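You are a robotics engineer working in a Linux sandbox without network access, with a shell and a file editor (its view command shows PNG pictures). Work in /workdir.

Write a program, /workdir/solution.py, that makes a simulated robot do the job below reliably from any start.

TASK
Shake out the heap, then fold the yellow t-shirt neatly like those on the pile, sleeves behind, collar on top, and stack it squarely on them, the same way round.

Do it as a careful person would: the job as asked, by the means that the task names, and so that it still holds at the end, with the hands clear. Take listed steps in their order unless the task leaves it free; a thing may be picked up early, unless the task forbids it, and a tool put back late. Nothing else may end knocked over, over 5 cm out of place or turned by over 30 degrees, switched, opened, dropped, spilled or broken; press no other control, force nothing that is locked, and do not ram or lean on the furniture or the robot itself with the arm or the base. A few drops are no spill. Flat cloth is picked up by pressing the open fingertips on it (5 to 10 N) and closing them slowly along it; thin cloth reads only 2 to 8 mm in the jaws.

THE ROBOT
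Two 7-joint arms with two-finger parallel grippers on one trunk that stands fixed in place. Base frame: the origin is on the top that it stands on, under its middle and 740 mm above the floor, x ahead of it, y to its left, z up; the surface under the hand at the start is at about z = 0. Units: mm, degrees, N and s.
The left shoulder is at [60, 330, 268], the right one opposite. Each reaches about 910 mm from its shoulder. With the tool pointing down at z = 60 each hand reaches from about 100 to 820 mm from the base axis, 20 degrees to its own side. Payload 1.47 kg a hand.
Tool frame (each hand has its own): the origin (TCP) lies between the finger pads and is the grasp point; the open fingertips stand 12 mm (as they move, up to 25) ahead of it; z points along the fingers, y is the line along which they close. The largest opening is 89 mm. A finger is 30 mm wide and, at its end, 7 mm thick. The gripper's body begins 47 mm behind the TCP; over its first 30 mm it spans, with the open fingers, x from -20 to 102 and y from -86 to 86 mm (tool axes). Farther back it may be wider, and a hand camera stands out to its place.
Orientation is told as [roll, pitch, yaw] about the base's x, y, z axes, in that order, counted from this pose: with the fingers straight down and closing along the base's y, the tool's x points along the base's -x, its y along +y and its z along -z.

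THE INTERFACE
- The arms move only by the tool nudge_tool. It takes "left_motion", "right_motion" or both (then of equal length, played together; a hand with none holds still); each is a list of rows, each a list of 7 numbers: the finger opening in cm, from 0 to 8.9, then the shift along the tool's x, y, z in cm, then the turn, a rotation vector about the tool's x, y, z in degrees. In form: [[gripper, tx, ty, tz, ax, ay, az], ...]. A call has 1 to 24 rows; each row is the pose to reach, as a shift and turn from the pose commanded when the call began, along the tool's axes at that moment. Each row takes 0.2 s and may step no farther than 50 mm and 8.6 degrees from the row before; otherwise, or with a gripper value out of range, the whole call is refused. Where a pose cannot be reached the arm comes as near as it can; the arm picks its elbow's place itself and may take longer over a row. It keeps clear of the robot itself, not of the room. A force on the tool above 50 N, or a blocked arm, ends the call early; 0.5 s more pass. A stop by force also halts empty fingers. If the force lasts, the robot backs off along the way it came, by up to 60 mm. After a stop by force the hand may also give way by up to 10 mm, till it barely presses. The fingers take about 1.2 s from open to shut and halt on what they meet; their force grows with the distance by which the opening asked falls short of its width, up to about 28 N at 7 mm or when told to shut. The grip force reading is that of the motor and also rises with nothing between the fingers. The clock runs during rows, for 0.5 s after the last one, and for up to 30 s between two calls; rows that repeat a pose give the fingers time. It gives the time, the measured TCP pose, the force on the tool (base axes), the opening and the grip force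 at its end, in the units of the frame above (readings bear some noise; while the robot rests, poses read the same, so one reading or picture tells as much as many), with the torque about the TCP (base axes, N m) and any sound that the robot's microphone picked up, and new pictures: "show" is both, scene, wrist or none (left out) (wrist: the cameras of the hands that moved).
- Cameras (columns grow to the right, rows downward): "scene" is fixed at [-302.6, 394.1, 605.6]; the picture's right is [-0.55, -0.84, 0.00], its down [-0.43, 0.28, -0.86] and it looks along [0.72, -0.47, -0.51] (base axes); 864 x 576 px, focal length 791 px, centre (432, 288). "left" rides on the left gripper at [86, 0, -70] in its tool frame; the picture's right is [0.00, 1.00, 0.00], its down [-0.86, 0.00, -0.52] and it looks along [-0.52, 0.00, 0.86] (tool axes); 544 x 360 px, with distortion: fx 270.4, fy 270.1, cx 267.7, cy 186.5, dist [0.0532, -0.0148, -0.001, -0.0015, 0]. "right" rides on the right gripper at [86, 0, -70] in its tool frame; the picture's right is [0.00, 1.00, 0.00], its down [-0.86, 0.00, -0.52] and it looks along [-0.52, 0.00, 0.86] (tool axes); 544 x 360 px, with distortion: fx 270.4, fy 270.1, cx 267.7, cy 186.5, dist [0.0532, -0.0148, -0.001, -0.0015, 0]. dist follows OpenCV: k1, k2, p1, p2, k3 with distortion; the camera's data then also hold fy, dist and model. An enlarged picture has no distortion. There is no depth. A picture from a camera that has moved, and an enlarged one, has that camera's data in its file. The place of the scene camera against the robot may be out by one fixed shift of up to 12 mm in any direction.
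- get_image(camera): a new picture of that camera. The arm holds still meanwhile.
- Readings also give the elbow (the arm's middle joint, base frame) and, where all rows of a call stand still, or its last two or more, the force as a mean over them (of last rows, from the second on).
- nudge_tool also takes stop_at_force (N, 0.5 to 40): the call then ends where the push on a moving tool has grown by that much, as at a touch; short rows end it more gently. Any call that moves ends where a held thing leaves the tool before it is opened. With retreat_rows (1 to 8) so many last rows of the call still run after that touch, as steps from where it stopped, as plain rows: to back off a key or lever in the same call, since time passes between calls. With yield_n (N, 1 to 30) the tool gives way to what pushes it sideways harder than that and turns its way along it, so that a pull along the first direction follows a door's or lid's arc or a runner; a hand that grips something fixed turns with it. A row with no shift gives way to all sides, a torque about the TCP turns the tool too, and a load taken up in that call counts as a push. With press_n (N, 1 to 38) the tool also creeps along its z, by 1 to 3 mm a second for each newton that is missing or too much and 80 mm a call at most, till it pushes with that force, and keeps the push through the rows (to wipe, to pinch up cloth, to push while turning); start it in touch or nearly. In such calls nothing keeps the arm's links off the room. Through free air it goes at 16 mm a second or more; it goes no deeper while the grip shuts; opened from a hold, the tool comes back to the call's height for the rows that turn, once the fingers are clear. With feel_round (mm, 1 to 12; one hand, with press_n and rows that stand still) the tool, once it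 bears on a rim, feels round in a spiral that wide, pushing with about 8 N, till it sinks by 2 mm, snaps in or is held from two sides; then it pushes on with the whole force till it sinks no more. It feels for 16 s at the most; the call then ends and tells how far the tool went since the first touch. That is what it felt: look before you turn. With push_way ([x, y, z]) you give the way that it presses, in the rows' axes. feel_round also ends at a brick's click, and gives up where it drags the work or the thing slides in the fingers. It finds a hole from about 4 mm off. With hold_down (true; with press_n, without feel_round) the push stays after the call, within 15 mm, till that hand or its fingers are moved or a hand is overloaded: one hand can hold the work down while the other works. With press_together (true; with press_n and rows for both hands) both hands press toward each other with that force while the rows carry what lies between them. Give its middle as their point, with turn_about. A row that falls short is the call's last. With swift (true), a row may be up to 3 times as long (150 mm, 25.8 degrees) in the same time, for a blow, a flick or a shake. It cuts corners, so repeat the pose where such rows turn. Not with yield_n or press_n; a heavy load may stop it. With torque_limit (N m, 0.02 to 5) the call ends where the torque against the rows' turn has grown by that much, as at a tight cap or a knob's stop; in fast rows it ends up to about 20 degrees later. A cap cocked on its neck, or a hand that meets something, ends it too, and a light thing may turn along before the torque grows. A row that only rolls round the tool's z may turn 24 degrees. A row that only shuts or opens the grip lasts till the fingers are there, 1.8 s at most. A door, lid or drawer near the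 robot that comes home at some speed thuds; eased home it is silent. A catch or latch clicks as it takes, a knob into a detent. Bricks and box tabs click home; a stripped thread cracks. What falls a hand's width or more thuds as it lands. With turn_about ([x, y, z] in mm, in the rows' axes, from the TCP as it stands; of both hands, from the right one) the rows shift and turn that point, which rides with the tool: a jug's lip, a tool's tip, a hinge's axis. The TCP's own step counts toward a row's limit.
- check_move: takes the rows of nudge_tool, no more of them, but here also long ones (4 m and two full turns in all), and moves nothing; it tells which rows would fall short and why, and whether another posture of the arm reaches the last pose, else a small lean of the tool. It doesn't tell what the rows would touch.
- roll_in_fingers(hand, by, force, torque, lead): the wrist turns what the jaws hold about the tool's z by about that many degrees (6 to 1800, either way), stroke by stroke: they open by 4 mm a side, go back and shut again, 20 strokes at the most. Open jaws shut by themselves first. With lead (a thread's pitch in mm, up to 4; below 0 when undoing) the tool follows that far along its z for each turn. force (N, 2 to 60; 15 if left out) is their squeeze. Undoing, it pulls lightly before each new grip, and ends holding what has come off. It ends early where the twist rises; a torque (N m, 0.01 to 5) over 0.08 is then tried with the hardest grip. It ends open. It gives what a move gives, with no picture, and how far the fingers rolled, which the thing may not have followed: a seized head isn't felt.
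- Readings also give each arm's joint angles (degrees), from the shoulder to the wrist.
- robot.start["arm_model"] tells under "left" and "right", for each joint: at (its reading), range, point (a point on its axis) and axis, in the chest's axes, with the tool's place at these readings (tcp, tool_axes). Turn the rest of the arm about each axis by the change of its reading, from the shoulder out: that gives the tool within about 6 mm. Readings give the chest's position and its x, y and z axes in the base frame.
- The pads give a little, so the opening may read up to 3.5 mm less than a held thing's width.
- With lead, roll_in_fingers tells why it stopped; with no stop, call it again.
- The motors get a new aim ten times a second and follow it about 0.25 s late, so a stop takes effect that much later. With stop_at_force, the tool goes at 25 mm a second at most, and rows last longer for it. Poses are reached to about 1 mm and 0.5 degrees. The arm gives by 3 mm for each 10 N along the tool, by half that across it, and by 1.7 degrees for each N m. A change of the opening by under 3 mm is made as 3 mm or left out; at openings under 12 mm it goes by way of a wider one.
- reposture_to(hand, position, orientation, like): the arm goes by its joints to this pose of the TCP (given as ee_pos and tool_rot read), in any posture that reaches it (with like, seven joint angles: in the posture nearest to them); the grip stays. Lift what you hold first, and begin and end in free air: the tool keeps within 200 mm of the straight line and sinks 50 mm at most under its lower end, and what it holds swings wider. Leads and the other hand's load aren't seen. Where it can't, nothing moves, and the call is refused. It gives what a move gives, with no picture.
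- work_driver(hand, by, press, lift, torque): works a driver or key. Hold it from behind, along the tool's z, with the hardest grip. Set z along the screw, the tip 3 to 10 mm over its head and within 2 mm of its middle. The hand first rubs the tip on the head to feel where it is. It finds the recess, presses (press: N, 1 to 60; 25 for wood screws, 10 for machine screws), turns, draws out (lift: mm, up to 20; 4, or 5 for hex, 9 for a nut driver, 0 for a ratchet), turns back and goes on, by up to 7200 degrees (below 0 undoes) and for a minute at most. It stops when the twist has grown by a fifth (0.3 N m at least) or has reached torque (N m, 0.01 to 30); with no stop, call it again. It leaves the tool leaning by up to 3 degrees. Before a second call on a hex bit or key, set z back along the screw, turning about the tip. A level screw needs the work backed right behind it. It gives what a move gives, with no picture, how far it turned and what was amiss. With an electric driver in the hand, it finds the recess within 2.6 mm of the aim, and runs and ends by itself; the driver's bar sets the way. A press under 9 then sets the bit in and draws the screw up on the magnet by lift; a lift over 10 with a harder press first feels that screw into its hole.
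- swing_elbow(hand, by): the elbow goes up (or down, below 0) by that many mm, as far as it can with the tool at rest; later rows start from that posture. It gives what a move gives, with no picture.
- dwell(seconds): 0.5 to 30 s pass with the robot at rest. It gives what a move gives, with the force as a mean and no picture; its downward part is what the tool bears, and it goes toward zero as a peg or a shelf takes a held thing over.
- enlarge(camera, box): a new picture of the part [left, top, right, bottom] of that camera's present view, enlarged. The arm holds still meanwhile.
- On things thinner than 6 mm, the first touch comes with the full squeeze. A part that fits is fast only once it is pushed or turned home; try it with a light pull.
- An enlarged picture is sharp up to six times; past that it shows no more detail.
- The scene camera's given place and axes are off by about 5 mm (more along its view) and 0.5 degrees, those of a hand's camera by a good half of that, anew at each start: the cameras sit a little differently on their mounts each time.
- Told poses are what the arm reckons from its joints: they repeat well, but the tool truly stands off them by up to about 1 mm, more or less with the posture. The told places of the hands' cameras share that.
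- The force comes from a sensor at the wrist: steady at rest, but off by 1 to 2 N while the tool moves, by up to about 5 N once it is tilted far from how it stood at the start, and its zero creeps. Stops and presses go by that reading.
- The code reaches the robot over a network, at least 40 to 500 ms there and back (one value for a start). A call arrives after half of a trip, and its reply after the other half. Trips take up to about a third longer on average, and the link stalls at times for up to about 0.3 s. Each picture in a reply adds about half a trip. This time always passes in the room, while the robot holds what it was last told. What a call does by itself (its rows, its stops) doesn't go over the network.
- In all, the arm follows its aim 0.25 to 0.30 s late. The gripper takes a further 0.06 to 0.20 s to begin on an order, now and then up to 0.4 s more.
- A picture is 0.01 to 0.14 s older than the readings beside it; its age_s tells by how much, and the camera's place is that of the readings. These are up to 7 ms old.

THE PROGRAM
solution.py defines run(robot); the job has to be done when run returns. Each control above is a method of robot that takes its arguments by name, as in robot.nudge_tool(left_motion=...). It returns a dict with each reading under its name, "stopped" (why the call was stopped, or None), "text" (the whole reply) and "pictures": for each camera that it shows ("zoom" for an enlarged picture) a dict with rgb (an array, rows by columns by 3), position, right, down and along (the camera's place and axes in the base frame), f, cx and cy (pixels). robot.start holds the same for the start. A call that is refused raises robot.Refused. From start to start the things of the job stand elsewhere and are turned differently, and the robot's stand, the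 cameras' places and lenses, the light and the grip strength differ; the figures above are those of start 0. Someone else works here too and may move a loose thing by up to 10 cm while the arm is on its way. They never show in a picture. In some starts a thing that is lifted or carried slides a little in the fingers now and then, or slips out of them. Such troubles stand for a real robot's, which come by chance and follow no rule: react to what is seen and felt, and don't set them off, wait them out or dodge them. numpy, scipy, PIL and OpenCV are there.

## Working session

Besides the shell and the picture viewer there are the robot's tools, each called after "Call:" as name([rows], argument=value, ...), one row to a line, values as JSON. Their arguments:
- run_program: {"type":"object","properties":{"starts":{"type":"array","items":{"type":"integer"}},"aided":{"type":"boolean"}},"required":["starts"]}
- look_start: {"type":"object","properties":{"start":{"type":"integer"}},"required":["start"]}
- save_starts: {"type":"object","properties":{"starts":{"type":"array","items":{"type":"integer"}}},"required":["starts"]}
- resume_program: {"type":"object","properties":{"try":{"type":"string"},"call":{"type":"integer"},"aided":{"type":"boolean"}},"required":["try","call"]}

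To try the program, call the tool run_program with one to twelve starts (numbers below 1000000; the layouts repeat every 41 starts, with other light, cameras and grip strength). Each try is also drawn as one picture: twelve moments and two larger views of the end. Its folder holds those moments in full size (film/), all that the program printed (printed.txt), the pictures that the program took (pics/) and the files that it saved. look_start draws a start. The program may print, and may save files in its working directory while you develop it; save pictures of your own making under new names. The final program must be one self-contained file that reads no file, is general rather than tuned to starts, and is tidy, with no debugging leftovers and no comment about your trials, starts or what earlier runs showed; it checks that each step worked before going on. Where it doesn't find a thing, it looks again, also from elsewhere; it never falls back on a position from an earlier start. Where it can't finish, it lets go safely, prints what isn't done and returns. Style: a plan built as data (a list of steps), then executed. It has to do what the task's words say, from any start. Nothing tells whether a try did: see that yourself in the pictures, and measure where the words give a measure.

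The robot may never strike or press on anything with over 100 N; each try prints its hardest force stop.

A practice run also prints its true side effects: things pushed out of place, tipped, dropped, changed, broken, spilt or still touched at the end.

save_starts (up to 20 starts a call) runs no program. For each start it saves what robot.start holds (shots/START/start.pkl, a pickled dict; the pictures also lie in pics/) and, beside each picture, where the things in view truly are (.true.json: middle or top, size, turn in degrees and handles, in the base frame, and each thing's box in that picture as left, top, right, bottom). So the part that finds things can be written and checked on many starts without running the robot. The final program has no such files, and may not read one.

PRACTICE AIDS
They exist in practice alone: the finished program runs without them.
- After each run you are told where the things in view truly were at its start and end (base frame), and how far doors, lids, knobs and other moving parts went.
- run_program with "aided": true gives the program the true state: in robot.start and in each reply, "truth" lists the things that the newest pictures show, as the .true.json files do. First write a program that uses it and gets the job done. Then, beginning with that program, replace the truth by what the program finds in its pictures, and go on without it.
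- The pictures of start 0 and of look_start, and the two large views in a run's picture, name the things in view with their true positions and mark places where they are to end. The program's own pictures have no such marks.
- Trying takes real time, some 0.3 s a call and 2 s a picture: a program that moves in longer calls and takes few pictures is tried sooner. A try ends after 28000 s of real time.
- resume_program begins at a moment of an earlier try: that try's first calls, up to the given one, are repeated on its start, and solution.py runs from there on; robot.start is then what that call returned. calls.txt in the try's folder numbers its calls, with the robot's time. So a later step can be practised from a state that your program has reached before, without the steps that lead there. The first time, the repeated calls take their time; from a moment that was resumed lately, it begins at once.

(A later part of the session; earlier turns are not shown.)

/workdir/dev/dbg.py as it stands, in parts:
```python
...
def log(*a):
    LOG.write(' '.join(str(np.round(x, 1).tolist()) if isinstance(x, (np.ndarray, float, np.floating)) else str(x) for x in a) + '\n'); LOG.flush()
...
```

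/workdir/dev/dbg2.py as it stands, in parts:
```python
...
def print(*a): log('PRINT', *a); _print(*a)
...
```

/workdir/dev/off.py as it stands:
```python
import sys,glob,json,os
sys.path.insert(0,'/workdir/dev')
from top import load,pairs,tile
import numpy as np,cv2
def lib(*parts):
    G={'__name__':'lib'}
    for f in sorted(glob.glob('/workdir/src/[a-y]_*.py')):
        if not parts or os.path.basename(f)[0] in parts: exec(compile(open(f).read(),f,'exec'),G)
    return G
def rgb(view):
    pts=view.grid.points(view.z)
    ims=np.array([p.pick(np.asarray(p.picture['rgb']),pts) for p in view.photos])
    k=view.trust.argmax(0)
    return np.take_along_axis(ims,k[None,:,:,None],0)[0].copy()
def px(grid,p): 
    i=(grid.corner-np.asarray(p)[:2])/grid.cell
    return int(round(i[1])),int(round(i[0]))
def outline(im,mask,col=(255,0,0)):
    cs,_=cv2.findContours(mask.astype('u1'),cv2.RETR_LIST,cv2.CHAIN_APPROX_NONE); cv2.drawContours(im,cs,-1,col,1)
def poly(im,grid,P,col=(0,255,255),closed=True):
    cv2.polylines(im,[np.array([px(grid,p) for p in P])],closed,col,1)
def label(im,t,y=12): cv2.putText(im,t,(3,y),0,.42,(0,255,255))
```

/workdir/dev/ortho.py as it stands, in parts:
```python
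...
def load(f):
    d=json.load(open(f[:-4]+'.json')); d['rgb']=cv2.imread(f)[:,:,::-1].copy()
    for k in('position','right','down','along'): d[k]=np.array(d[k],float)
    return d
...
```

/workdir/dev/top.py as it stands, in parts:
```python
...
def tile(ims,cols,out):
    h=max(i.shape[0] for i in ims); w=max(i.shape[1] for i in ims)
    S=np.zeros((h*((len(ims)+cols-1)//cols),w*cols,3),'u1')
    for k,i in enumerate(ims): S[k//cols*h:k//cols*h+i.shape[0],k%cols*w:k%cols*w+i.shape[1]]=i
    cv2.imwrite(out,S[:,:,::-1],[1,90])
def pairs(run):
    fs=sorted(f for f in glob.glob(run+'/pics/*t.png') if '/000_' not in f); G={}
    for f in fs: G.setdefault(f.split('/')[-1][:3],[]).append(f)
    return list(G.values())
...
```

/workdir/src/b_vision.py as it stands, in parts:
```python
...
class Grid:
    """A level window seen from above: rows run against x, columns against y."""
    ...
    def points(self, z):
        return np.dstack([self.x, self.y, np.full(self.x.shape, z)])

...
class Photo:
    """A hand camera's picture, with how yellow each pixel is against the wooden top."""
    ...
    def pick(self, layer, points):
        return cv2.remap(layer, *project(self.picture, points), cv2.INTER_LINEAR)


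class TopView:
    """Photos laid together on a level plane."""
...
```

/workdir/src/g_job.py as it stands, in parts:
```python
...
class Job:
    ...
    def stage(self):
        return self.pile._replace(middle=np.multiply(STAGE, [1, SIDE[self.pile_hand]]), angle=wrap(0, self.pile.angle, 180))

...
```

```bash
cd /workdir; for s in 26 4 5; do echo "-- $s"; sed -n '/===== draw the pile/,/===== stack/p' runs/032_start$s/log.txt | cut -c1-400 | sed 's/STOP stopped.*|/STOP |/' | grep -v "truth\|COLLAR\|BLOCK"; done; for s in 0 6 1 2 5 11 4 18 26; do echo "-- $s"; grep -E "piles|^PILE|=====.*(draw|stack|push)|PUSH" runs/032_start$s/log.txt | tail -n +3| cut -c1-150; done
```

```text
-- 26
===== draw the pile near
#73 [923s t=169.5] nudge {'swift': True}  | l [400, 301, 401] [4, 9, 25] F[0.0, 0.0, 0.0] w88.8 e47 j58,-23,-40,103,-11,104,-136
#74 [926s t=173.5] repos {'like': [-79, -6, 0, 94, 8, 119, -163]}  | r [154, -636, 400] [0, 28, -95] F[0.0, 0.2, -0.3] w88.8 e62 j-75,-6,-4,94,8,118,-162
#75 [927s t=174.6] nudge {'show': 'wrist'}  | r [155, -636, 400] [0, 28, -95] F[0.1, 0.3, -0.5] w88.8 e62 j-75,-6,-4,94,8,118,-162
    piles [([159.0, -593.0, 31.0], 17.0), ([149.0, -604.0, 10.0], 15.0)]
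PILE [158.0, -593.0] 17.1 220.9 177.4 expected [158.3, -592.6] 17.5
#76 [931s t=179.2] repos {'like': [-70, -20, 0, 144, 0, 72, 3]}  | r [157, -593, 178] [1, -16, 107] F[-0.2, 0.1, -0.1] w88.8 e39 j-68,-21,-1,144,0,72,4
#77 [932s t=180.7] nudge   | r [158, -592, 82] [0, -1, 107] F[0.0, 0.5, -0.3] w80.0 e36 j-68,-22,-2,165,-1,37,4
#78 [934s t=183.0] nudge {'stop_at_force': 4} STOP | r [158, -593, 56] [0, 0, 108] F[-0.2, 0.7, 0.7] w80.0 e46 j-67,-16,-2,167,-1,29,4
#79 [938s t=184.6] nudge {'press_n': 18}  | r [158, -594, 49] [0, 0, 108] F[-0.9, 4.6, 14.2] w82.3 e50 j-67,-14,-3,167,-1,27,4
#80 [946s t=189.9] nudge  STOP | r [364, -259, 44] [0, 0, 90] F[0.1, -0.5, 2.2] w80.5 e69 j-29,-9,45,160,14,27,93
#81 [949s t=191.5] nudge   | r [364, -250, 45] [0, 0, 90] F[0.8, -0.9, 1.8] w80.5 e70 j-28,-9,46,160,14,28,95
#82 [951s t=193.1] nudge   | r [365, -251, 166] [8, 2, 90] F[0.5, -0.4, -0.5] w80.5 e-1 j-25,-24,38,145,15,64,91
#83 [959s t=199.2] repos {'like': [5, 1, 0, 86, 9, 119, -162]}  | r [408, -258, 400] [0, 28, -10] F[0.4, -0.1, -0.1] w80.5 e118 j-4,1,10,86,8,119,-162
#84 [960s t=200.6] nudge {'show': 'wrist'}  | r [408, -258, 400] [0, 28, -10] F[0.4, -0.1, -0.1] w88.8 e118 j-4,1,10,86,8,119,-162
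#85 [962s t=202.3] repos {'like': [-13, -8, 0, 96, 8, 118, -163]}  | r [369, -364, 400] [0, 28, -28] F[-0.3, 0.0, -0.5] w88.8 e71 j-13,-8,0,96,8,118,-163
#86 [964s t=203.4] nudge {'show': 'wrist'}  | r [370, -364, 400] [0, 28, -28] F[-0.1, -0.1, -0.2] w88.8 e73 j-13,-8,0,96,8,118,-163
    piles [([348.0, -282.0, 24.0], -7.0), ([304.0, -403.0, 3.0], -8.0)]
PILE [327.1, -345.8] -3.1 246.0 290.6 expected [365, -250] 0.0
CHECK draw the pile near FAILED
PRINT check failed: draw the pile near
===== stack the shirt
-- 4
===== draw the pile near
#75 [956s t=176.2] nudge {'swift': True}  | l [399, 301, 400] [4, 9, 26] F[-0.9, 0.1, -0.3] w89.0 e48 j57,-22,-40,103,-11,104,-136
#76 [958s t=180.0] repos {'like': [-77, -16, 0, 104, 7, 119, -164]}  | r [152, -580, 400] [0, 28, -91] F[0.6, 0.0, -0.6] w89.0 e47 j-73,-16,-3,104,7,119,-163
#77 [959s t=181.1] nudge {'show': 'wrist'}  | r [152, -580, 400] [0, 28, -91] F[0.6, 0.0, -0.6] w89.0 e48 j-73,-16,-3,104,7,119,-163
    piles [([151.0, -535.0, 31.0], 9.0), ([140.0, -546.0, 10.0], 6.0)]
PILE [152.7, -537.7] 8.4 213.9 173.0 expected [152.7, -536.1] 8.4
#78 [963s t=185.8] repos {'like': [-66, -21, 0, 145, 0, 82, 16]}  | r [153, -538, 178] [8, -26, 97] F[0.8, 0.4, -0.7] w89.0 e42 j-69,-21,3,145,1,82,15
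#79 [964s t=187.5] nudge   | r [153, -538, 83] [0, 0, 98] F[-0.2, -0.6, 0.0] w79.7 e9 j-67,-37,2,175,2,42,15
#80 [966s t=189.8] nudge {'stop_at_force': 4} STOP | r [153, -537, 57] [0, 0, 98] F[-0.2, 0.0, -0.2] w79.7 e22 j-67,-30,2,177,2,33,15
#81 [969s t=191.5] nudge {'press_n': 18}  | r [154, -538, 49] [0, 0, 98] F[-1.7, 3.3, 13.6] w82.6 e27 j-67,-27,2,177,2,30,15
#82 [978s t=196.1] nudge   | r [365, -249, 50] [0, 0, 90] F[-1.5, -6.6, 13.9] w81.9 e62 j-31,-11,49,160,17,28,92
#83 [981s t=197.3] nudge  STOP | r [362, -249, 127] [5, 1, 90] F[-0.2, -0.1, -0.7] w79.4 e3 j-30,-24,45,151,21,54,88
#84 [983s t=198.4] nudge   | r [366, -250, 168] [8, 2, 90] F[0.4, 0.0, -0.2] w79.4 e-0 j-30,-26,43,144,18,65,89
#85 [988s t=204.3] repos {'like': [5, 1, 0, 86, 9, 119, -162]}  | r [408, -258, 400] [0, 28, -10] F[0.8, 0.7, -0.5] w79.4 e119 j-6,1,12,86,8,119,-162
#86 [990s t=205.8] nudge {'show': 'wrist'}  | r [408, -258, 400] [0, 28, -10] F[0.8, 0.6, -0.5] w89.0 e119 j-6,1,12,86,8,119,-162
    piles [([351.0, -245.0, 31.0], 2.0), ([295.0, -249.0, 10.0], 1.0)]
PILE [332.8, -245.0] 2.6 252.2 169.8 expected [365, -250] 0.0
CHECK draw the pile near ok
===== stack the shirt
-- 5
===== draw the pile near
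#113 [1342s t=241.2] nudge {'swift': True}  | r [399, -301, 400] [-4, 9, -26] F[-0.2, 0.1, -0.5] w88.4 e46 j56,-22,-39,103,-11,104,-137
#114 [1344s t=244.3] repos {'like': [-48, 16, 1, 68, 9, 123, -160]}  | l [372, 614, 400] [0, 28, 65] F[-0.7, 0.8, 0.2] w88.8 e149 j-48,16,0,67,9,123,-160
#115 [1346s t=245.1] nudge {'show': 'wrist'}  | l [373, 613, 401] [0, 28, 65] F[-0.7, 0.9, 0.3] w88.8 e149 j-48,16,0,67,9,123,-160
    piles [([358.0, 573.0, 31.0], -146.0), ([363.0, 578.0, 10.0], -149.0)]
PILE [354.0, 573.9] -146.4 216.6 174.6 expected [353.5, 572.9] 213.7
#116 [1348s t=247.5] repos {'like': [-40, -13, 0, 140, 0, 54, -96]}  | l [354, 574, 178] [0, 0, 124] F[-0.2, -0.1, -0.1] w88.8 e49 j-41,-13,2,140,0,54,-96
#117 [1349s t=248.7] nudge   | l [354, 574, 81] [0, 0, 124] F[-0.5, 0.1, 0.0] w80.0 e94 j-40,-2,1,146,0,36,-96
#118 [1350s t=250.7] nudge {'stop_at_force': 4} STOP | l [354, 574, 57] [0, 0, 124] F[-0.2, -0.1, 0.1] w80.0 e110 j-40,2,0,147,0,31,-96
#119 [1353s t=252.2] nudge {'press_n': 18}  | l [356, 575, 50] [0, 0, 124] F[-1.8, -0.6, 12.4] w82.8 e115 j-40,4,0,147,0,29,-96
#120 [1358s t=255.6] nudge   | l [367, 250, 49] [0, 0, 90] F[0.1, 5.6, 11.6] w83.2 e69 j-9,-8,25,160,8,27,-80
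#121 [1360s t=256.8] nudge  STOP | l [364, 249, 126] [6, -1, 90] F[-0.4, -0.2, 0.3] w80.0 e19 j-11,-18,26,151,10,53,-83
#122 [1361s t=257.7] nudge   | l [365, 250, 168] [8, -2, 90] F[-0.1, -0.1, 0.0] w80.0 e6 j-11,-21,24,145,9,63,-83
#123 [1363s t=260.1] repos {'like': [5, 1, 0, 86, 9, 119, -162]}  | l [409, 258, 400] [0, 28, 10] F[-0.2, 0.4, 0.2] w80.0 e119 j-6,1,12,86,8,119,-161
#124 [1364s t=261.3] nudge {'show': 'wrist'}  | l [409, 258, 400] [0, 28, 10] F[-0.2, 0.4, 0.2] w88.8 e119 j-6,1,12,86,8,119,-161
    piles [([370.0, 250.0, 31.0], -179.0), ([396.0, 288.0, 10.0], -179.0)]
PILE [373.5, 268.6] -177.9 228.6 202.9 expected [365, 250] 180.0
CHECK draw the pile near ok
===== stack the shirt
-- 0
===== draw the pile near
    piles [([305.0, 506.0, 31.0], -178.0), ([315.0, 511.0, 10.0], 179.0)]
PILE [299.9, 507.5] -177.8 216.9 175.1 expected [299.9, 507.5] 182.0
    piles [([366.0, 250.0, 31.0], -180.0), ([376.0, 253.0, 10.0], 177.0)]
PILE [362.7, 254.4] -179.8 217.4 174.2 expected [365, 250] 180.0
===== stack the shirt
    piles [([366.0, 250.0, 31.0], -180.0), ([376.0, 253.0, 10.0], 177.0)]
PILE [364.6, 256.7] -179.2 228.2 182.4 expected [362.7, 254.4] 180.2
===== push the pile back
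PUSH -90.0 [299.7, 507.6] 182.1
    piles [([321.0, 506.0, 31.0], -176.0), ([333.0, 509.0, 10.0], -176.0)]
PILE [317.6, 513.4] -175.2 230.0 183.4 expected [299.7, 507.6] 182.1
-- 6
===== draw the pile near
    piles [([288.0, 511.0, 31.0], -153.0), ([295.0, 516.0, 10.0], -156.0)]
PILE [288.7, 509.1] -153.1 213.8 171.8 expected [288.0, 508.3] 207.0
    piles [([364.0, 254.0, 31.0], -179.0), ([374.0, 258.0, 10.0], 178.0)]
PILE [363.0, 252.3] -179.1 212.4 170.9 expected [365, 250] 180.0
===== stack the shirt
    piles [([364.0, 254.0, 31.0], -179.0), ([374.0, 258.0, 10.0], 178.0)]
PILE [370.4, 247.7] -179.7 215.9 175.9 expected [363.0, 252.3] 180.9
===== push the pile back
PUSH -90.0 [286.0, 509.7] 205.3
    piles [([292.0, 509.0, 31.0], -153.0), ([299.0, 508.0, 10.0], -154.0)]
PILE [299.1, 511.1] -153.3 217.8 176.2 expected [286.0, 509.7] 205.3
-- 1
===== draw the pile near
    piles [([318.0, 484.0, 31.0], -154.0), ([325.0, 489.0, 10.0], -156.0)]
PILE [318.8, 483.6] -154.0 215.1 173.4 expected [319.3, 483.6] 206.7
    piles [([364.0, 252.0, 31.0], -179.0), ([374.0, 257.0, 10.0], 178.0)]
PILE [363.9, 252.0] -178.9 214.1 172.7 expected [365, 250] 180.0
===== stack the shirt
    piles [([364.0, 252.0, 31.0], -179.0), ([374.0, 257.0, 10.0], 178.0)]
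PILE [362.9, 254.0] -179.5 211.2 188.7 expected [363.9, 252.0] 181.1
===== push the pile back
PUSH -90.0 [318.5, 483.6] 205.8
    piles [([317.0, 481.0, 31.0], -152.0), ([325.0, 480.0, 10.0], -153.0)]
PILE [315.4, 485.0] -151.8 214.3 188.7 expected [318.5, 483.6] 205.8
-- 2
===== draw the pile near
    piles [([351.0, 521.0, 31.0], 147.0), ([359.0, 523.0, 10.0], 144.0)]
PILE [346.8, 525.8] 147.6 218.1 175.9 expected [347.5, 525.6] 147.6
    piles [([369.0, 251.0, 31.0], -180.0), ([379.0, 253.0, 10.0], 177.0)]
PILE [367.9, 256.7] -179.9 218.9 175.4 expected [365, 250] 180.0
===== stack the shirt
    piles [([369.0, 251.0, 31.0], -180.0), ([379.0, 253.0, 10.0], 177.0)]
PILE [374.6, 261.6] -178.7 221.4 185.9 expected [367.9, 256.7] 180.1
===== push the pile back
PUSH -90.0 [346.9, 525.8] 147.7
    piles [([371.0, 509.0, 31.0], 149.0), ([377.0, 507.0, 10.0], 149.0)]
PILE [376.9, 517.8] 150.0 223.7 185.9 expected [346.9, 525.8] 147.7
PUSH 0.0 [343.0, 527.7] 147.5
    piles [([333.0, 521.0, 31.0], 146.0), ([338.0, 518.0, 10.0], 146.0)]
PILE [339.6, 528.1] 147.1 222.4 186.3 expected [343.0, 527.7] 147.5
-- 5
===== draw the pile near
    piles [([358.0, 573.0, 31.0], -146.0), ([363.0, 578.0, 10.0], -149.0)]
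PILE [354.0, 573.9] -146.4 216.6 174.6 expected [353.5, 572.9] 213.7
    piles [([370.0, 250.0, 31.0], -179.0), ([396.0, 288.0, 10.0], -179.0)]
PILE [373.5, 268.6] -177.9 228.6 202.9 expected [365, 250] 180.0
===== stack the shirt
    piles [([370.0, 250.0, 31.0], -179.0), ([396.0, 288.0, 10.0], -179.0)]
PILE [373.8, 269.0] -178.1 219.9 192.9 expected [373.5, 268.6] 182.1
===== push the pile back
PUSH -90.0 [353.9, 573.9] 213.5
    piles [([339.0, 560.0, 31.0], -145.0), ([360.0, 572.0, 10.0], -145.0)]
PILE [333.8, 577.4] -143.4 226.2 194.1 expected [353.9, 573.9] 213.5
-- 11
===== draw the pile near
    piles [([134.0, -532.0, 31.0], -27.0), ([125.0, -536.0, 10.0], -30.0)]
PILE [133.8, -533.1] -26.9 219.2 175.5 expected [133.4, -532.8] 333.0
    piles [([354.0, -251.0, 31.0], -2.0), ([333.0, -253.0, 10.0], -8.0)]
PILE [348.8, -253.4] -3.5 229.1 178.5 expected [365, -250] 360.0
===== stack the shirt
    piles [([355.0, -251.0, 31.0], -2.0), ([333.0, -253.0, 10.0], -8.0)]
PILE [348.2, -259.3] 1.3 233.4 198.4 expected [348.8, -253.4] 356.5
===== push the pile back
PUSH -450.0 [270.9, -523.1] 350.7
    piles [([283.0, -524.0, 31.0], -7.0), ([264.0, -514.0, 10.0], -8.0)]
PILE [276.4, -537.5] -6.2 236.3 200.3 expected [270.9, -523.1] 350.7
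PUSH -180.0 [134.7, -540.5] 336.3
    piles [([145.0, -526.0, 31.0], -21.0), ([143.0, -521.0, 10.0], -21.0)]
PILE [130.2, -537.5] -20.4 231.4 201.0 expected [134.7, -540.5] 336.3
-- 4
===== draw the pile near
    piles [([151.0, -535.0, 31.0], 9.0), ([140.0, -546.0, 10.0], 6.0)]
PILE [152.7, -537.7] 8.4 213.9 173.0 expected [152.7, -536.1] 8.4
    piles [([351.0, -245.0, 31.0], 2.0), ([295.0, -249.0, 10.0], 1.0)]
PILE [332.8, -245.0] 2.6 252.2 169.8 expected [365, -250] 0.0
===== stack the shirt
    piles [([352.0, -245.0, 31.0], 1.0), ([295.0, -249.0, 10.0], 1.0)]
PILE [331.0, -248.8] 7.2 249.1 181.4 expected [332.8, -245.0] 2.6
===== push the pile back
PUSH -90.0 [292.8, -483.8] -2.3
    piles [([314.0, -483.0, 31.0], -2.0), ([258.0, -479.0, 10.0], -1.0)]
PILE [295.3, -487.1] 6.1 254.8 180.6 expected [292.8, -483.8] -2.3
PUSH -180.0 [152.6, -537.4] 8.5
    piles [([157.0, -543.0, 31.0], 9.0), ([145.0, -529.0, 10.0], 4.0)]
PILE [145.9, -548.9] 9.4 230.4 193.0 expected [152.6, -537.4] 8.5
-- 18
===== draw the pile near
    piles [([75.0, -513.0, 31.0], -9.0), ([66.0, -510.0, 10.0], -11.0)]
PILE [78.9, -516.5] -8.7 212.3 172.2 expected [79.9, -513.7] 348.7
    piles [([342.0, -249.0, 31.0], 1.0), ([309.0, -253.0, 10.0], -3.0)]
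PILE [334.9, -249.4] 0.7 234.8 172.4 expected [365, -250] 360.0
===== stack the shirt
    piles [([342.0, -249.0, 31.0], 1.0), ([309.0, -253.0, 10.0], -3.0)]
PILE [335.1, -249.4] 5.3 232.9 187.6 expected [334.9, -249.4] 360.7
===== push the pile back
PUSH -450.0 [291.1, -481.1] 357.5
    piles [([302.0, -478.0, 31.0], -1.0), ([269.0, -476.0, 10.0], -1.0)]
PILE [299.9, -480.6] 5.6 239.9 184.1 expected [291.1, -481.1] 357.5
PUSH -540.0 [78.8, -516.8] 351.5
    piles [([80.0, -522.0, 31.0], -5.0), ([79.0, -507.0, 10.0], -8.0)]
PILE [72.3, -528.6] -2.6 226.2 188.8 expected [78.8, -516.8] 351.5
-- 26
===== draw the pile near
    piles [([159.0, -593.0, 31.0], 17.0), ([149.0, -604.0, 10.0], 15.0)]
PILE [158.0, -593.0] 17.1 220.9 177.4 expected [158.3, -592.6] 17.5
    piles [([348.0, -282.0, 24.0], -7.0), ([304.0, -403.0, 3.0], -8.0)]
PILE [327.1, -345.8] -3.1 246.0 290.6 expected [365, -250] 0.0
===== stack the shirt
    piles [([348.0, -282.0, 24.0], -7.0), ([304.0, -403.0, 3.0], -8.0)]
PILE [326.9, -346.2] -2.2 235.4 277.5 expected [327.1, -345.8] -3.1
===== push the pile back
PUSH -90.0 [275.9, -581.9] 5.8
```

```bash
cd /workdir; cat > dev/stage.py <<'EOF'
# stage.py cols res "step name" k runs... : the k-th look (slice) inside that step, from the log's order
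import sys,re; sys.path.insert(0,'/workdir/dev')
from off import *
G=lib(); globals().update(G)
def looks(r):
    P=[p for p in pairs(r) if len(p)==2]; out=[]; step=None; k=0
    for l in open(r+'/log.txt'):
        if l.startswith('====='): step=l[6:].strip()
        if l.startswith('#') and "'show': 'wrist'" in l and '| l ' in l and '| r ' in l and k<len(P): out.append((step,P[k])); k+=1
    return out
def picture(p,W,res,z=5):
    v=TopView([Photo(load(f)) for f in p],Grid(W[:2],W[2:],res),z); pts=v.grid.points(z)
    ims=np.array([ph.pick(np.asarray(ph.picture['rgb']),pts) for ph in v.photos]).astype(float)
    both=(v.trust>0).all(0)
    for im in ims: im*=(np.array([150,135,70])/np.median(im[both&v.cloth],0)) if (both&v.cloth).sum()>50 else 1
    im=np.clip((ims*v.trust[...,None]).sum(0)/np.maximum(v.trust.sum(0),1e-12)[...,None],0,255).astype('u1')
    return im,v
if __name__=='__main__':
    cols=int(sys.argv[1]); res=float(sys.argv[2]); sel=eval('slice(%s)'%sys.argv[4]); ims=[]
    W=[int(x) for x in os.environ.get('WIN','50,560,-250,250').split(',')]
    for r in sys.argv[5:]:
        for s,p in [x for x in looks(r) if re.search(sys.argv[3],x[0])][sel]:
            im,v=picture(p,W,res); label(im,r.split('/')[-1][4:]+' '+p[0].split('/')[-1][:3]); ims.append(im)
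    tile(ims,cols,'/workdir/pics/a.jpg')
EOF
python dev/stage.py 8 2.1 "turn|fold" " -4,None" runs/032_start{0,6,1,2,5,11,4,18,26}; cp pics/a.jpg pics/b.jpg;  WIN=50,350,-140,140 python dev/stage.py 5 0.8 "in half" "0,1" runs/032_start{0,6,1,2,5,11,4,18,26}
```

```text
(no output)
```

View /workdir/pics/b.jpg

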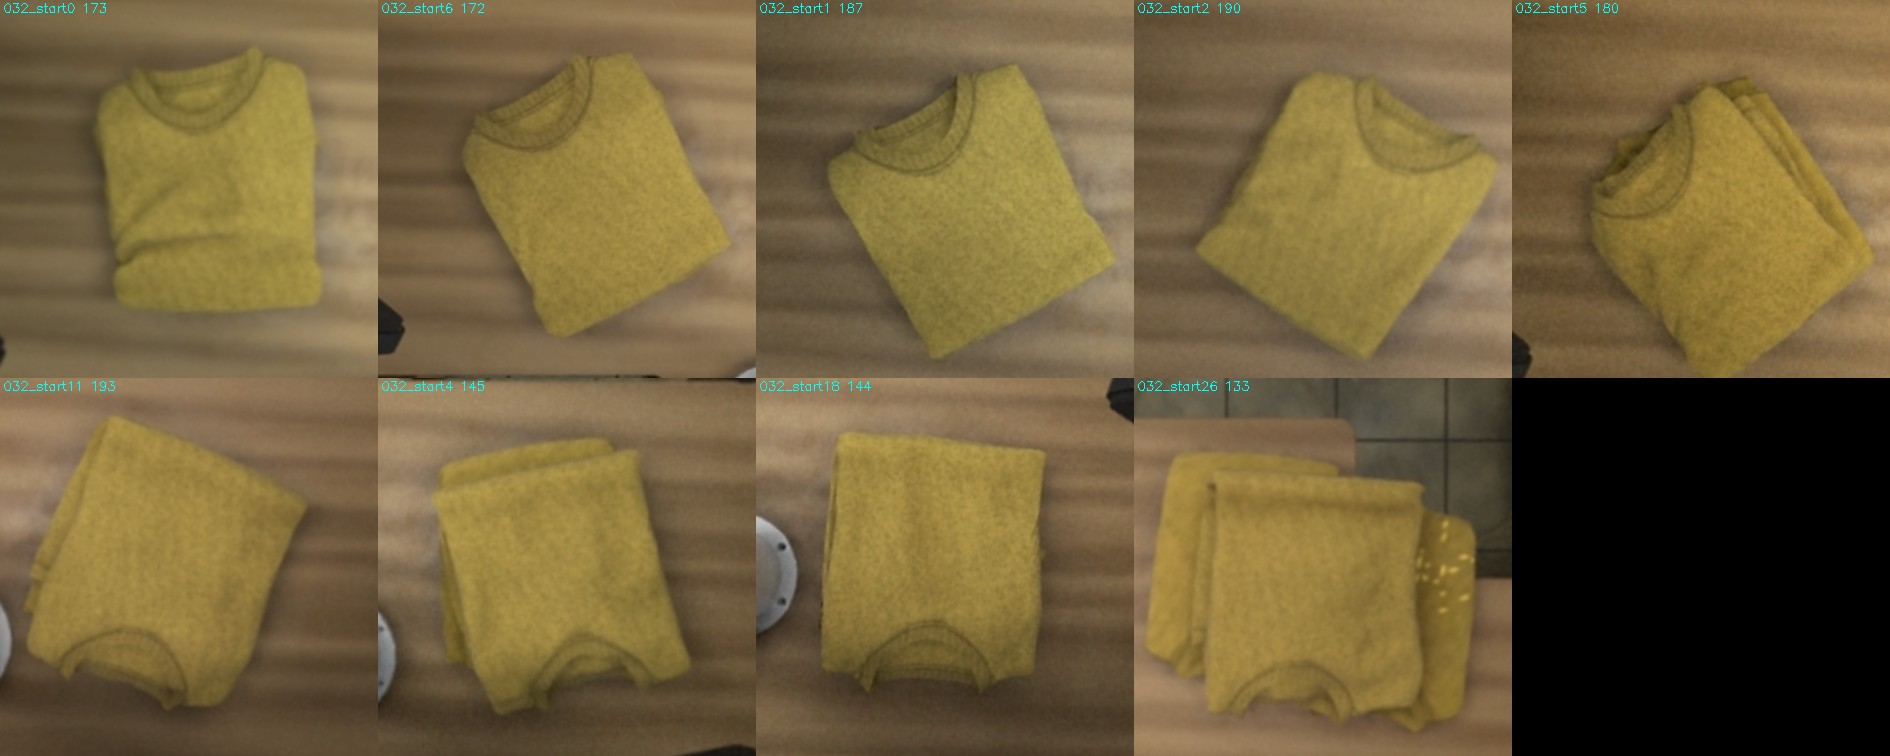

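View /workdir/pics/a.jpg

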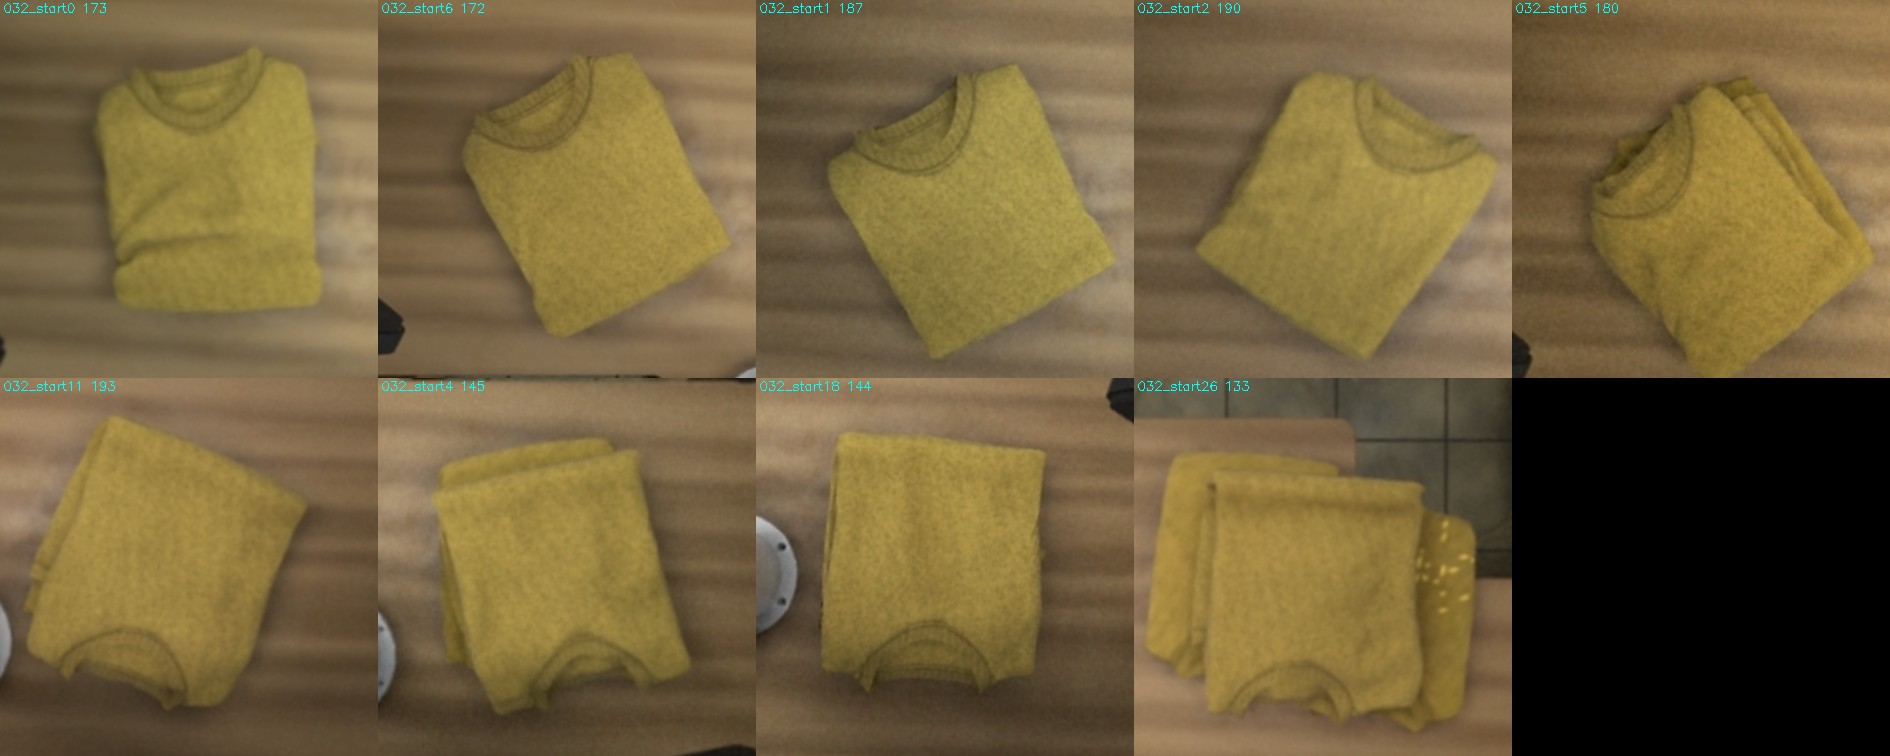

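```bash
cd /workdir; sed -i "s/^G=lib(); globals().update(G)/G=lib(); G.pop('__name__'); globals().update(G)/" dev/stage.py; python dev/stage.py 8 2.1 "turn|fold|spread" " -4,None" runs/032_start{0,6,1,2,5,11,4,18,26}; cp pics/a.jpg pics/b.jpg;  WIN=50,350,-140,140 python dev/stage.py 5 0.8 "in half" "0,1" runs/032_start{0,6,1,2,5,11,4,18,26}
```

```text
(no output)
```

View /workdir/pics/b.jpg

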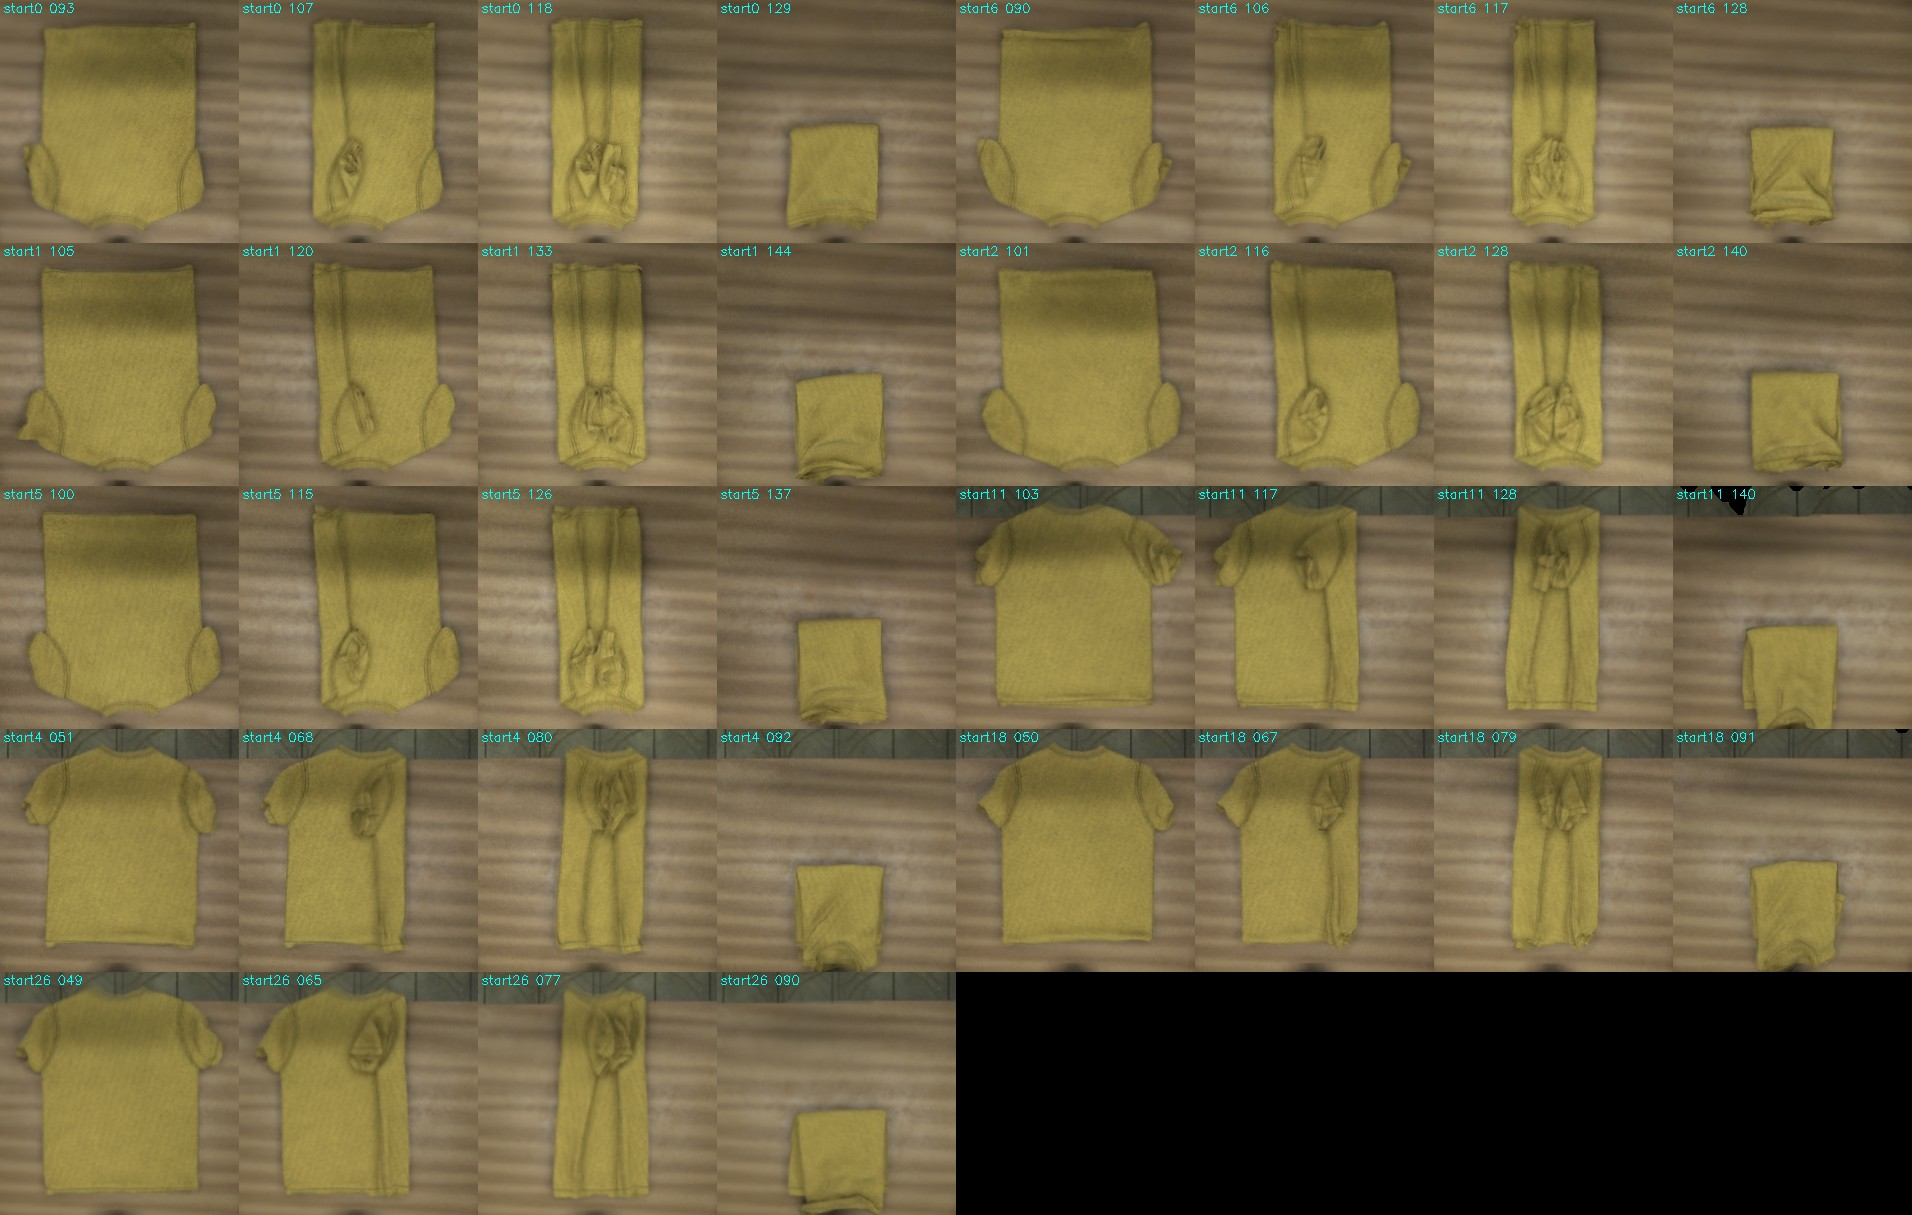

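View /workdir/pics/a.jpg

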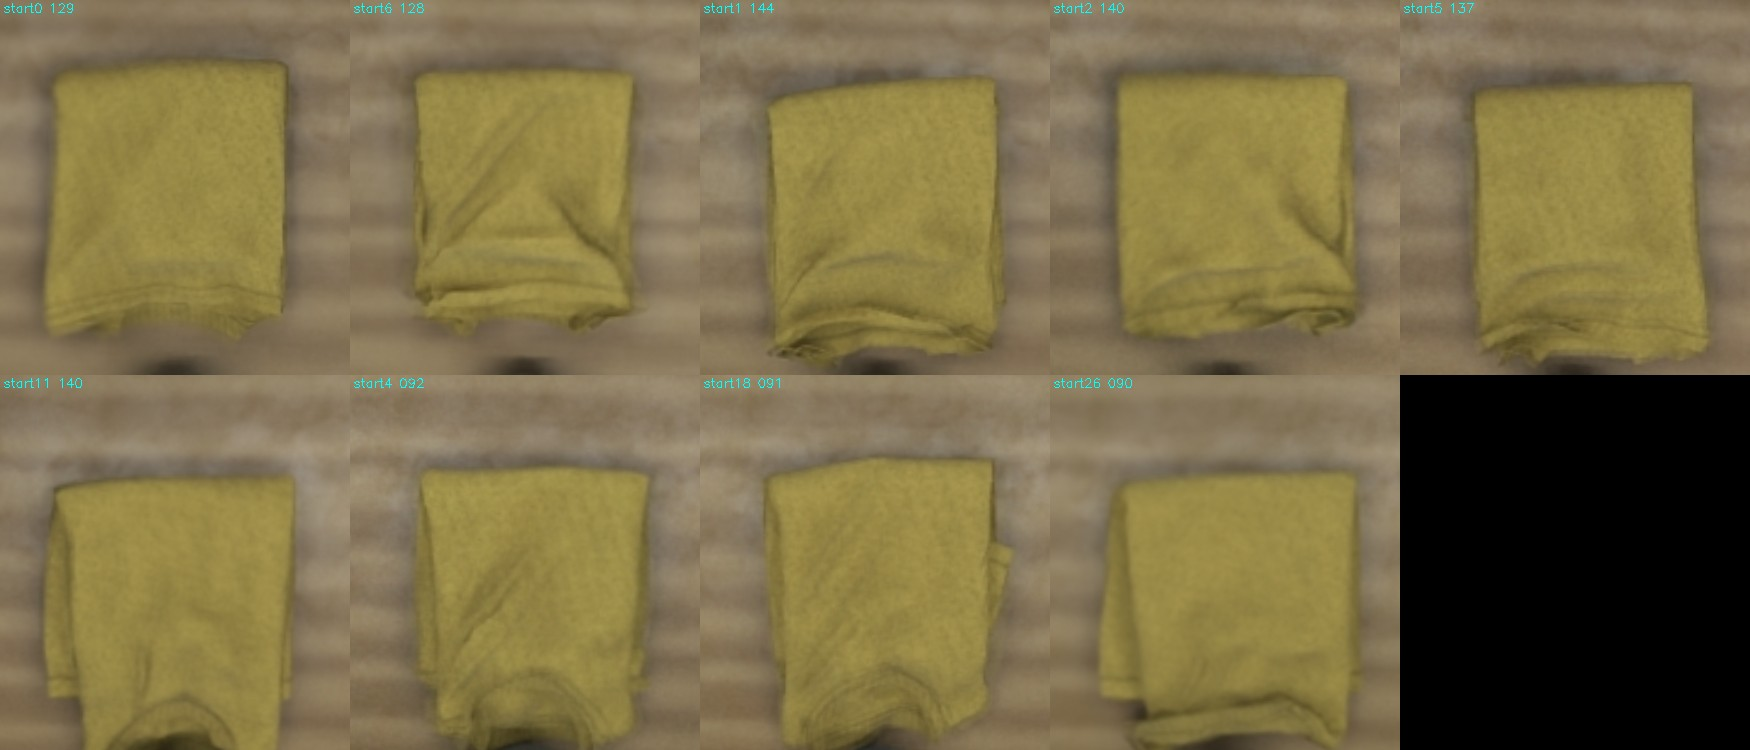

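```bash
cd /workdir; python - <<'EOF'
import json,glob
f=sorted(glob.glob('shots/3/pics/*.true.json'))[0]; print(json.load(open(f)))
EOF
ls runs/032_start4/pics | head -20; for s in 0 6 1 2 5 11 4 18 26; do echo -n "$s: "; grep -E "truth|=====" runs/032_start$s/log.txt | sed -E 's/.*open ([0-9.]+) top ([0-9.]+).*/\2/; s/===== (....).*/|\1/' | tr '\n' ' '; grep -A14 "=====.*in half" runs/032_start$s/log.txt | grep BLOCK | head -1; sed -n '/===== stack/,$p' runs/032_start$s/log.txt | grep BLOCK | head -1; done; sed -n '/===== stack/,/===== push/p' runs/032_start0/log.txt | cut -c1-260
```

```text
{'time_s': 0.0, 'things': [{'name': 'yellow t-shirt', 'centre': [227.0, 42.0, 32.0], 'corners': [[110.0, -6.0, 8.0], [183.0, -56.0, 2.0], [327.0, 113.0, 4.0], [278.0, 143.0, 4.0]], 'top_z': 111.0, 'own_corners': [[223.0, 121.0, 1.0], [232.0, 49.0, 1.0], [129.0, -7.0, 1.0], [304.0, 97.0, 1.0]], 'lies_open': 0.2, 'neck': [205.0, -42.0, 5.0], 'box': [15, -5, 155, 40]}, {'name': 'folded yellow t-shirt', 'centre': [350.0, 562.0, 31.0], 'size': [189.0, 229.0, 21.0], 'yaw': -105.0, 'tilt': 0, 'foot_top_z': [21.0, 42.0], 'box': [447, -5, 557, 168]}, {'name': 'folded yellow t-shirt', 'centre': [359.0, 562.0, 10.0], 'size': [189.0, 229.0, 21.0], 'yaw': -107.0, 'tilt': 0, 'foot_top_z': [-2.0, 22.0], 'box': [439, -5, 544, 166]}]}
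000_left.json
000_left.png
000_right.json
000_right.png
000_scene.json
000_scene.png
002_left.json
002_left.png
002_right.json
002_right.png
010_right.json
010_right.png
014_left.json
014_left.png
014_right.json
014_right.png
031_left.json
031_left.png
031_right.json
031_right.png
0: |find 111.0 |shak 111.0 28.0 |spre 33.0 |turn 29.0 35.0 |fold 31.0 |fold 41.0 |fold 36.0 |draw 36.0 36.0 |stac 36.0 83.0 |push 82.0 BLOCK [195.0, 5.2] -2.0 212.1 182.1
BLOCK [195.4, 4.8] -1.8 211.7 182.2
6: |find 111.0 |shak 111.0 30.0 |spre 30.0 |turn 30.0 32.0 |fold 30.0 |fold 36.0 |fold 47.0 |draw 47.0 47.0 |stac 47.0 82.0 |push 82.0 BLOCK [191.0, 2.2] -0.3 204.5 170.3
BLOCK [191.0, 2.3] -0.2 204.0 170.9
1: |find 111.0 |shak 111.0 33.0 |spre 31.0 |turn 37.0 39.0 32.0 |fold 30.0 |fold 36.0 |fold 38.0 |draw 38.0 38.0 |stac 38.0 76.0 |push 75.0 BLOCK [174.9, -7.6] 2.3 219.2 181.7
BLOCK [175.6, -7.7] 1.9 218.2 181.8
2: |find 111.0 |shak 111.0 32.0 |spre 36.0 |turn 39.0 39.0 24.0 |fold 30.0 |fold 40.0 |fold 42.0 |draw 42.0 42.0 |stac 42.0 75.0 |push 74.0 74.0 BLOCK [189.8, -8.0] 1.2 201.7 182.4
BLOCK [190.5, -8.3] 1.3 201.4 183.1
5: |find 111.0 |shak 111.0 32.0 |spre 30.0 |turn 49.0 34.0 25.0 |fold 31.0 |fold 37.0 |fold 38.0 |draw 38.0 38.0 |stac 38.0 78.0 |push 78.0 BLOCK [175.1, -9.1] 2.6 212.3 176.4
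BLOCK [175.1, -9.2] 2.7 212.6 176.0
11: |find 111.0 |shak 111.0 28.0 |spre 30.0 |turn 37.0 35.0 32.0 |fold 32.0 |fold 50.0 |fold 39.0 |draw 39.0 39.0 |stac 39.0 76.0 |push 76.0 75.0 BLOCK [150.5, 3.2] 2.6 234.0 186.4
BLOCK [149.9, 2.9] 3.0 235.1 186.9
4: |find 111.0 |shak 111.0 35.0 |spre 38.0 |turn |fold 36.0 |fold 41.0 |fold 36.0 |draw 36.0 36.0 |stac 36.0 81.0 |push 80.0 80.0 BLOCK [167.0, -5.3] 0.3 219.0 177.9
BLOCK [165.6, -5.6] 0.5 218.7 177.1
18: |find 111.0 |shak 111.0 38.0 |spre 28.0 |turn |fold 37.0 |fold 37.0 |fold 37.0 |draw 37.0 37.0 |stac 37.0 75.0 |push 74.0 73.0 BLOCK [168.9, -7.2] 0.2 227.4 176.6
BLOCK [169.0, -7.2] -0.1 227.3 176.3
26: |find 111.0 |shak 111.0 36.0 |spre 31.0 |turn |fold 30.0 |fold 45.0 |fold 41.0 |draw 41.0 41.0 |stac 41.0 81.0 |push BLOCK [162.5, -6.0] 0.1 215.1 196.6
BLOCK [162.6, -5.3] -1.6 216.9 198.4
===== stack the shirt
#118 [1283s t=287.7] nudge {'show': 'wrist', 'swift': True}  | l [330, 109, 440] [0, 26, 0] F[-0.4, -0.4, 0.0] w88.8 e94 j6,-2,22,84,15,121,-146 | r [330, -111, 440] [0, 26, 0] F[-0.1, -0.3, -1.0] w88.8 e98 j65,-3,-35,84,13,120,-145
#119 [1285s t=290.5] repos {'like': [71, -3, -40, 84, 13, 120, -144]}  | l [330, 109, 439] [0, 26, 0] F[-0.3, -0.5, 0.1] w88.8 e98 j50,-2,-20,84,14,121,-145
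    truth [[90.0, 52.0, 7.0], [102.0, -20.0, 4.0], [194.0, -49.0, 15.0], [214.0, 33.0, 17.0]] neck [91.0, 1.0, 2.0] open 0.3 top 36.0
LOOK [196.2, 4.9] 36965
BLOCK [195.4, 4.8] -1.8 211.7 182.2
    rooms [-30, 32] 0.2s
#121 [1291s t=297.1] nudge {'swift': True}  | l [269, 71, 126] [-45, -4, -90] F[-0.5, -0.2, -0.1] w50.1 e159 j14,12,19,126,23,81,111 | r [274, -67, 126] [45, -4, 86] F[0.1, -0.5, -1.0] w50.1 e153 j26,11,7,126,27,81,111
#122 [1292s t=298.7] nudge   | l [305, 71, 43] [-45, -4, -90] F[-0.1, -0.5, 0.0] w50.1 e227 j15,27,17,121,19,72,109 | r [308, -68, 42] [45, -4, 87] F[0.1, -0.2, -1.1] w50.1 e217 j25,26,6,121,25,73,106
#123 [1299s t=300.4] nudge   | l [269, 72, 41] [-45, -4, -90] F[-0.1, -0.4, 0.0] w50.1 e208 j16,23,18,128,22,69,108 | r [273, -66, 42] [45, -4, 87] F[0.0, -0.2, -0.9] w50.1 e197 j27,22,7,128,27,69,107
#124 [1319s t=303.2] nudge   | l [269, 72, 41] [-45, -4, -90] F[-0.1, -0.7, 0.1] w7.5 e209 j16,23,18,128,22,69,108 | r [273, -66, 42] [45, -4, 86] F[-0.1, -0.1, -1.0] w7.5 e197 j27,22,7,128,27,69,107
#125 [1345s t=306.7] nudge   | l [280, 74, 310] [-18, -5, -91] F[-0.4, -2.5, -0.4] w7.2 e2 j16,-20,19,122,20,90,120 | r [276, -71, 310] [18, -5, 87] F[0.0, 1.5, -1.1] w7.2 e12 j30,-20,7,123,18,88,126
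#126 [1352s t=308.0] swing {'by': 200}  | l [279, 74, 310] [-18, -5, -91] F[-0.3, -2.2, -0.4] w7.2 e3 j16,-20,19,122,20,91,120
#127 [1381s t=312.1] nudge   | l [503, 328, 279] [0, -5, -90] F[0.0, -2.4, -0.4] w7.2 e78 j0,-7,-2,116,5,71,87 | r [500, 183, 282] [-10, -5, 90] F[-0.3, 1.2, -0.8] w6.8 e206 j42,34,15,65,-14,72,146
#128 [1413s t=316.1] nudge   | l [293, 327, 84] [-10, -5, -89] F[1.1, -2.6, 3.8] w7.5 e-19 j0,-26,-3,166,4,49,85 | r [288, 181, 83] [0, -5, 90] F[0.7, 1.8, 2.1] w7.2 e161 j49,26,18,111,-9,40,162
#129 [1438s t=318.6] nudge   | l [293, 327, 84] [-10, -4, -89] F[-0.7, -0.7, 0.6] w33.5 e-18 j0,-25,-3,166,4,49,85 | r [287, 180, 81] [0, -5, 90] F[-0.1, -0.6, -0.3] w34.1 e162 j48,26,18,111,-9,40,161
#130 [1450s t=320.7] nudge   | l [277, 327, 180] [-22, -5, -89] F[-0.4, -0.4, 0.2] w33.5 e-32 j-1,-28,-2,150,3,81,86 | r [274, 182, 182] [0, -5, 90] F[0.0, -0.2, -0.8] w34.1 e132 j48,16,20,107,-4,53,160
#132 [1454s t=325.8] nudge {'swift': True}  | r [400, -300, 402] [-4, 9, -25] F[0.1, -0.4, -0.5] w88.8 e39 j43,-19,-30,103,-7,103,-141
#133 [1457s t=331.8] repos {'like': [5, 0, 0, 87, 8, 119, -162]}  | l [406, 263, 400] [0, 28, 11] F[-0.3, -0.7, 0.0] w33.5 e116 j10,1,-5,87,8,119,-162
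#134 [1459s t=333.8] nudge {'show': 'wrist'}  | l [406, 263, 400] [0, 28, 11] F[-0.3, -0.7, 0.0] w88.8 e116 j10,1,-5,87,8,119,-162
BLOCK [364.6, 256.7] 180.8 228.2 182.4
COLLAR [3.8, 2.2]
    piles [([366.0, 250.0, 31.0], -180.0), ([376.0, 253.0, 10.0], 177.0)]
    truth [[435.0, 323.0, 43.0], [425.0, 204.0, 54.0], [374.0, 199.0, 52.0], [345.0, 288.0, 53.0]] neck [473.0, 258.0, 43.0] open 0.3 top 83.0
PILE [364.6, 256.7] -179.2 228.2 182.4 expected [362.7, 254.4] 180.2
CHECK stack the shirt ok
===== push the pile back
```

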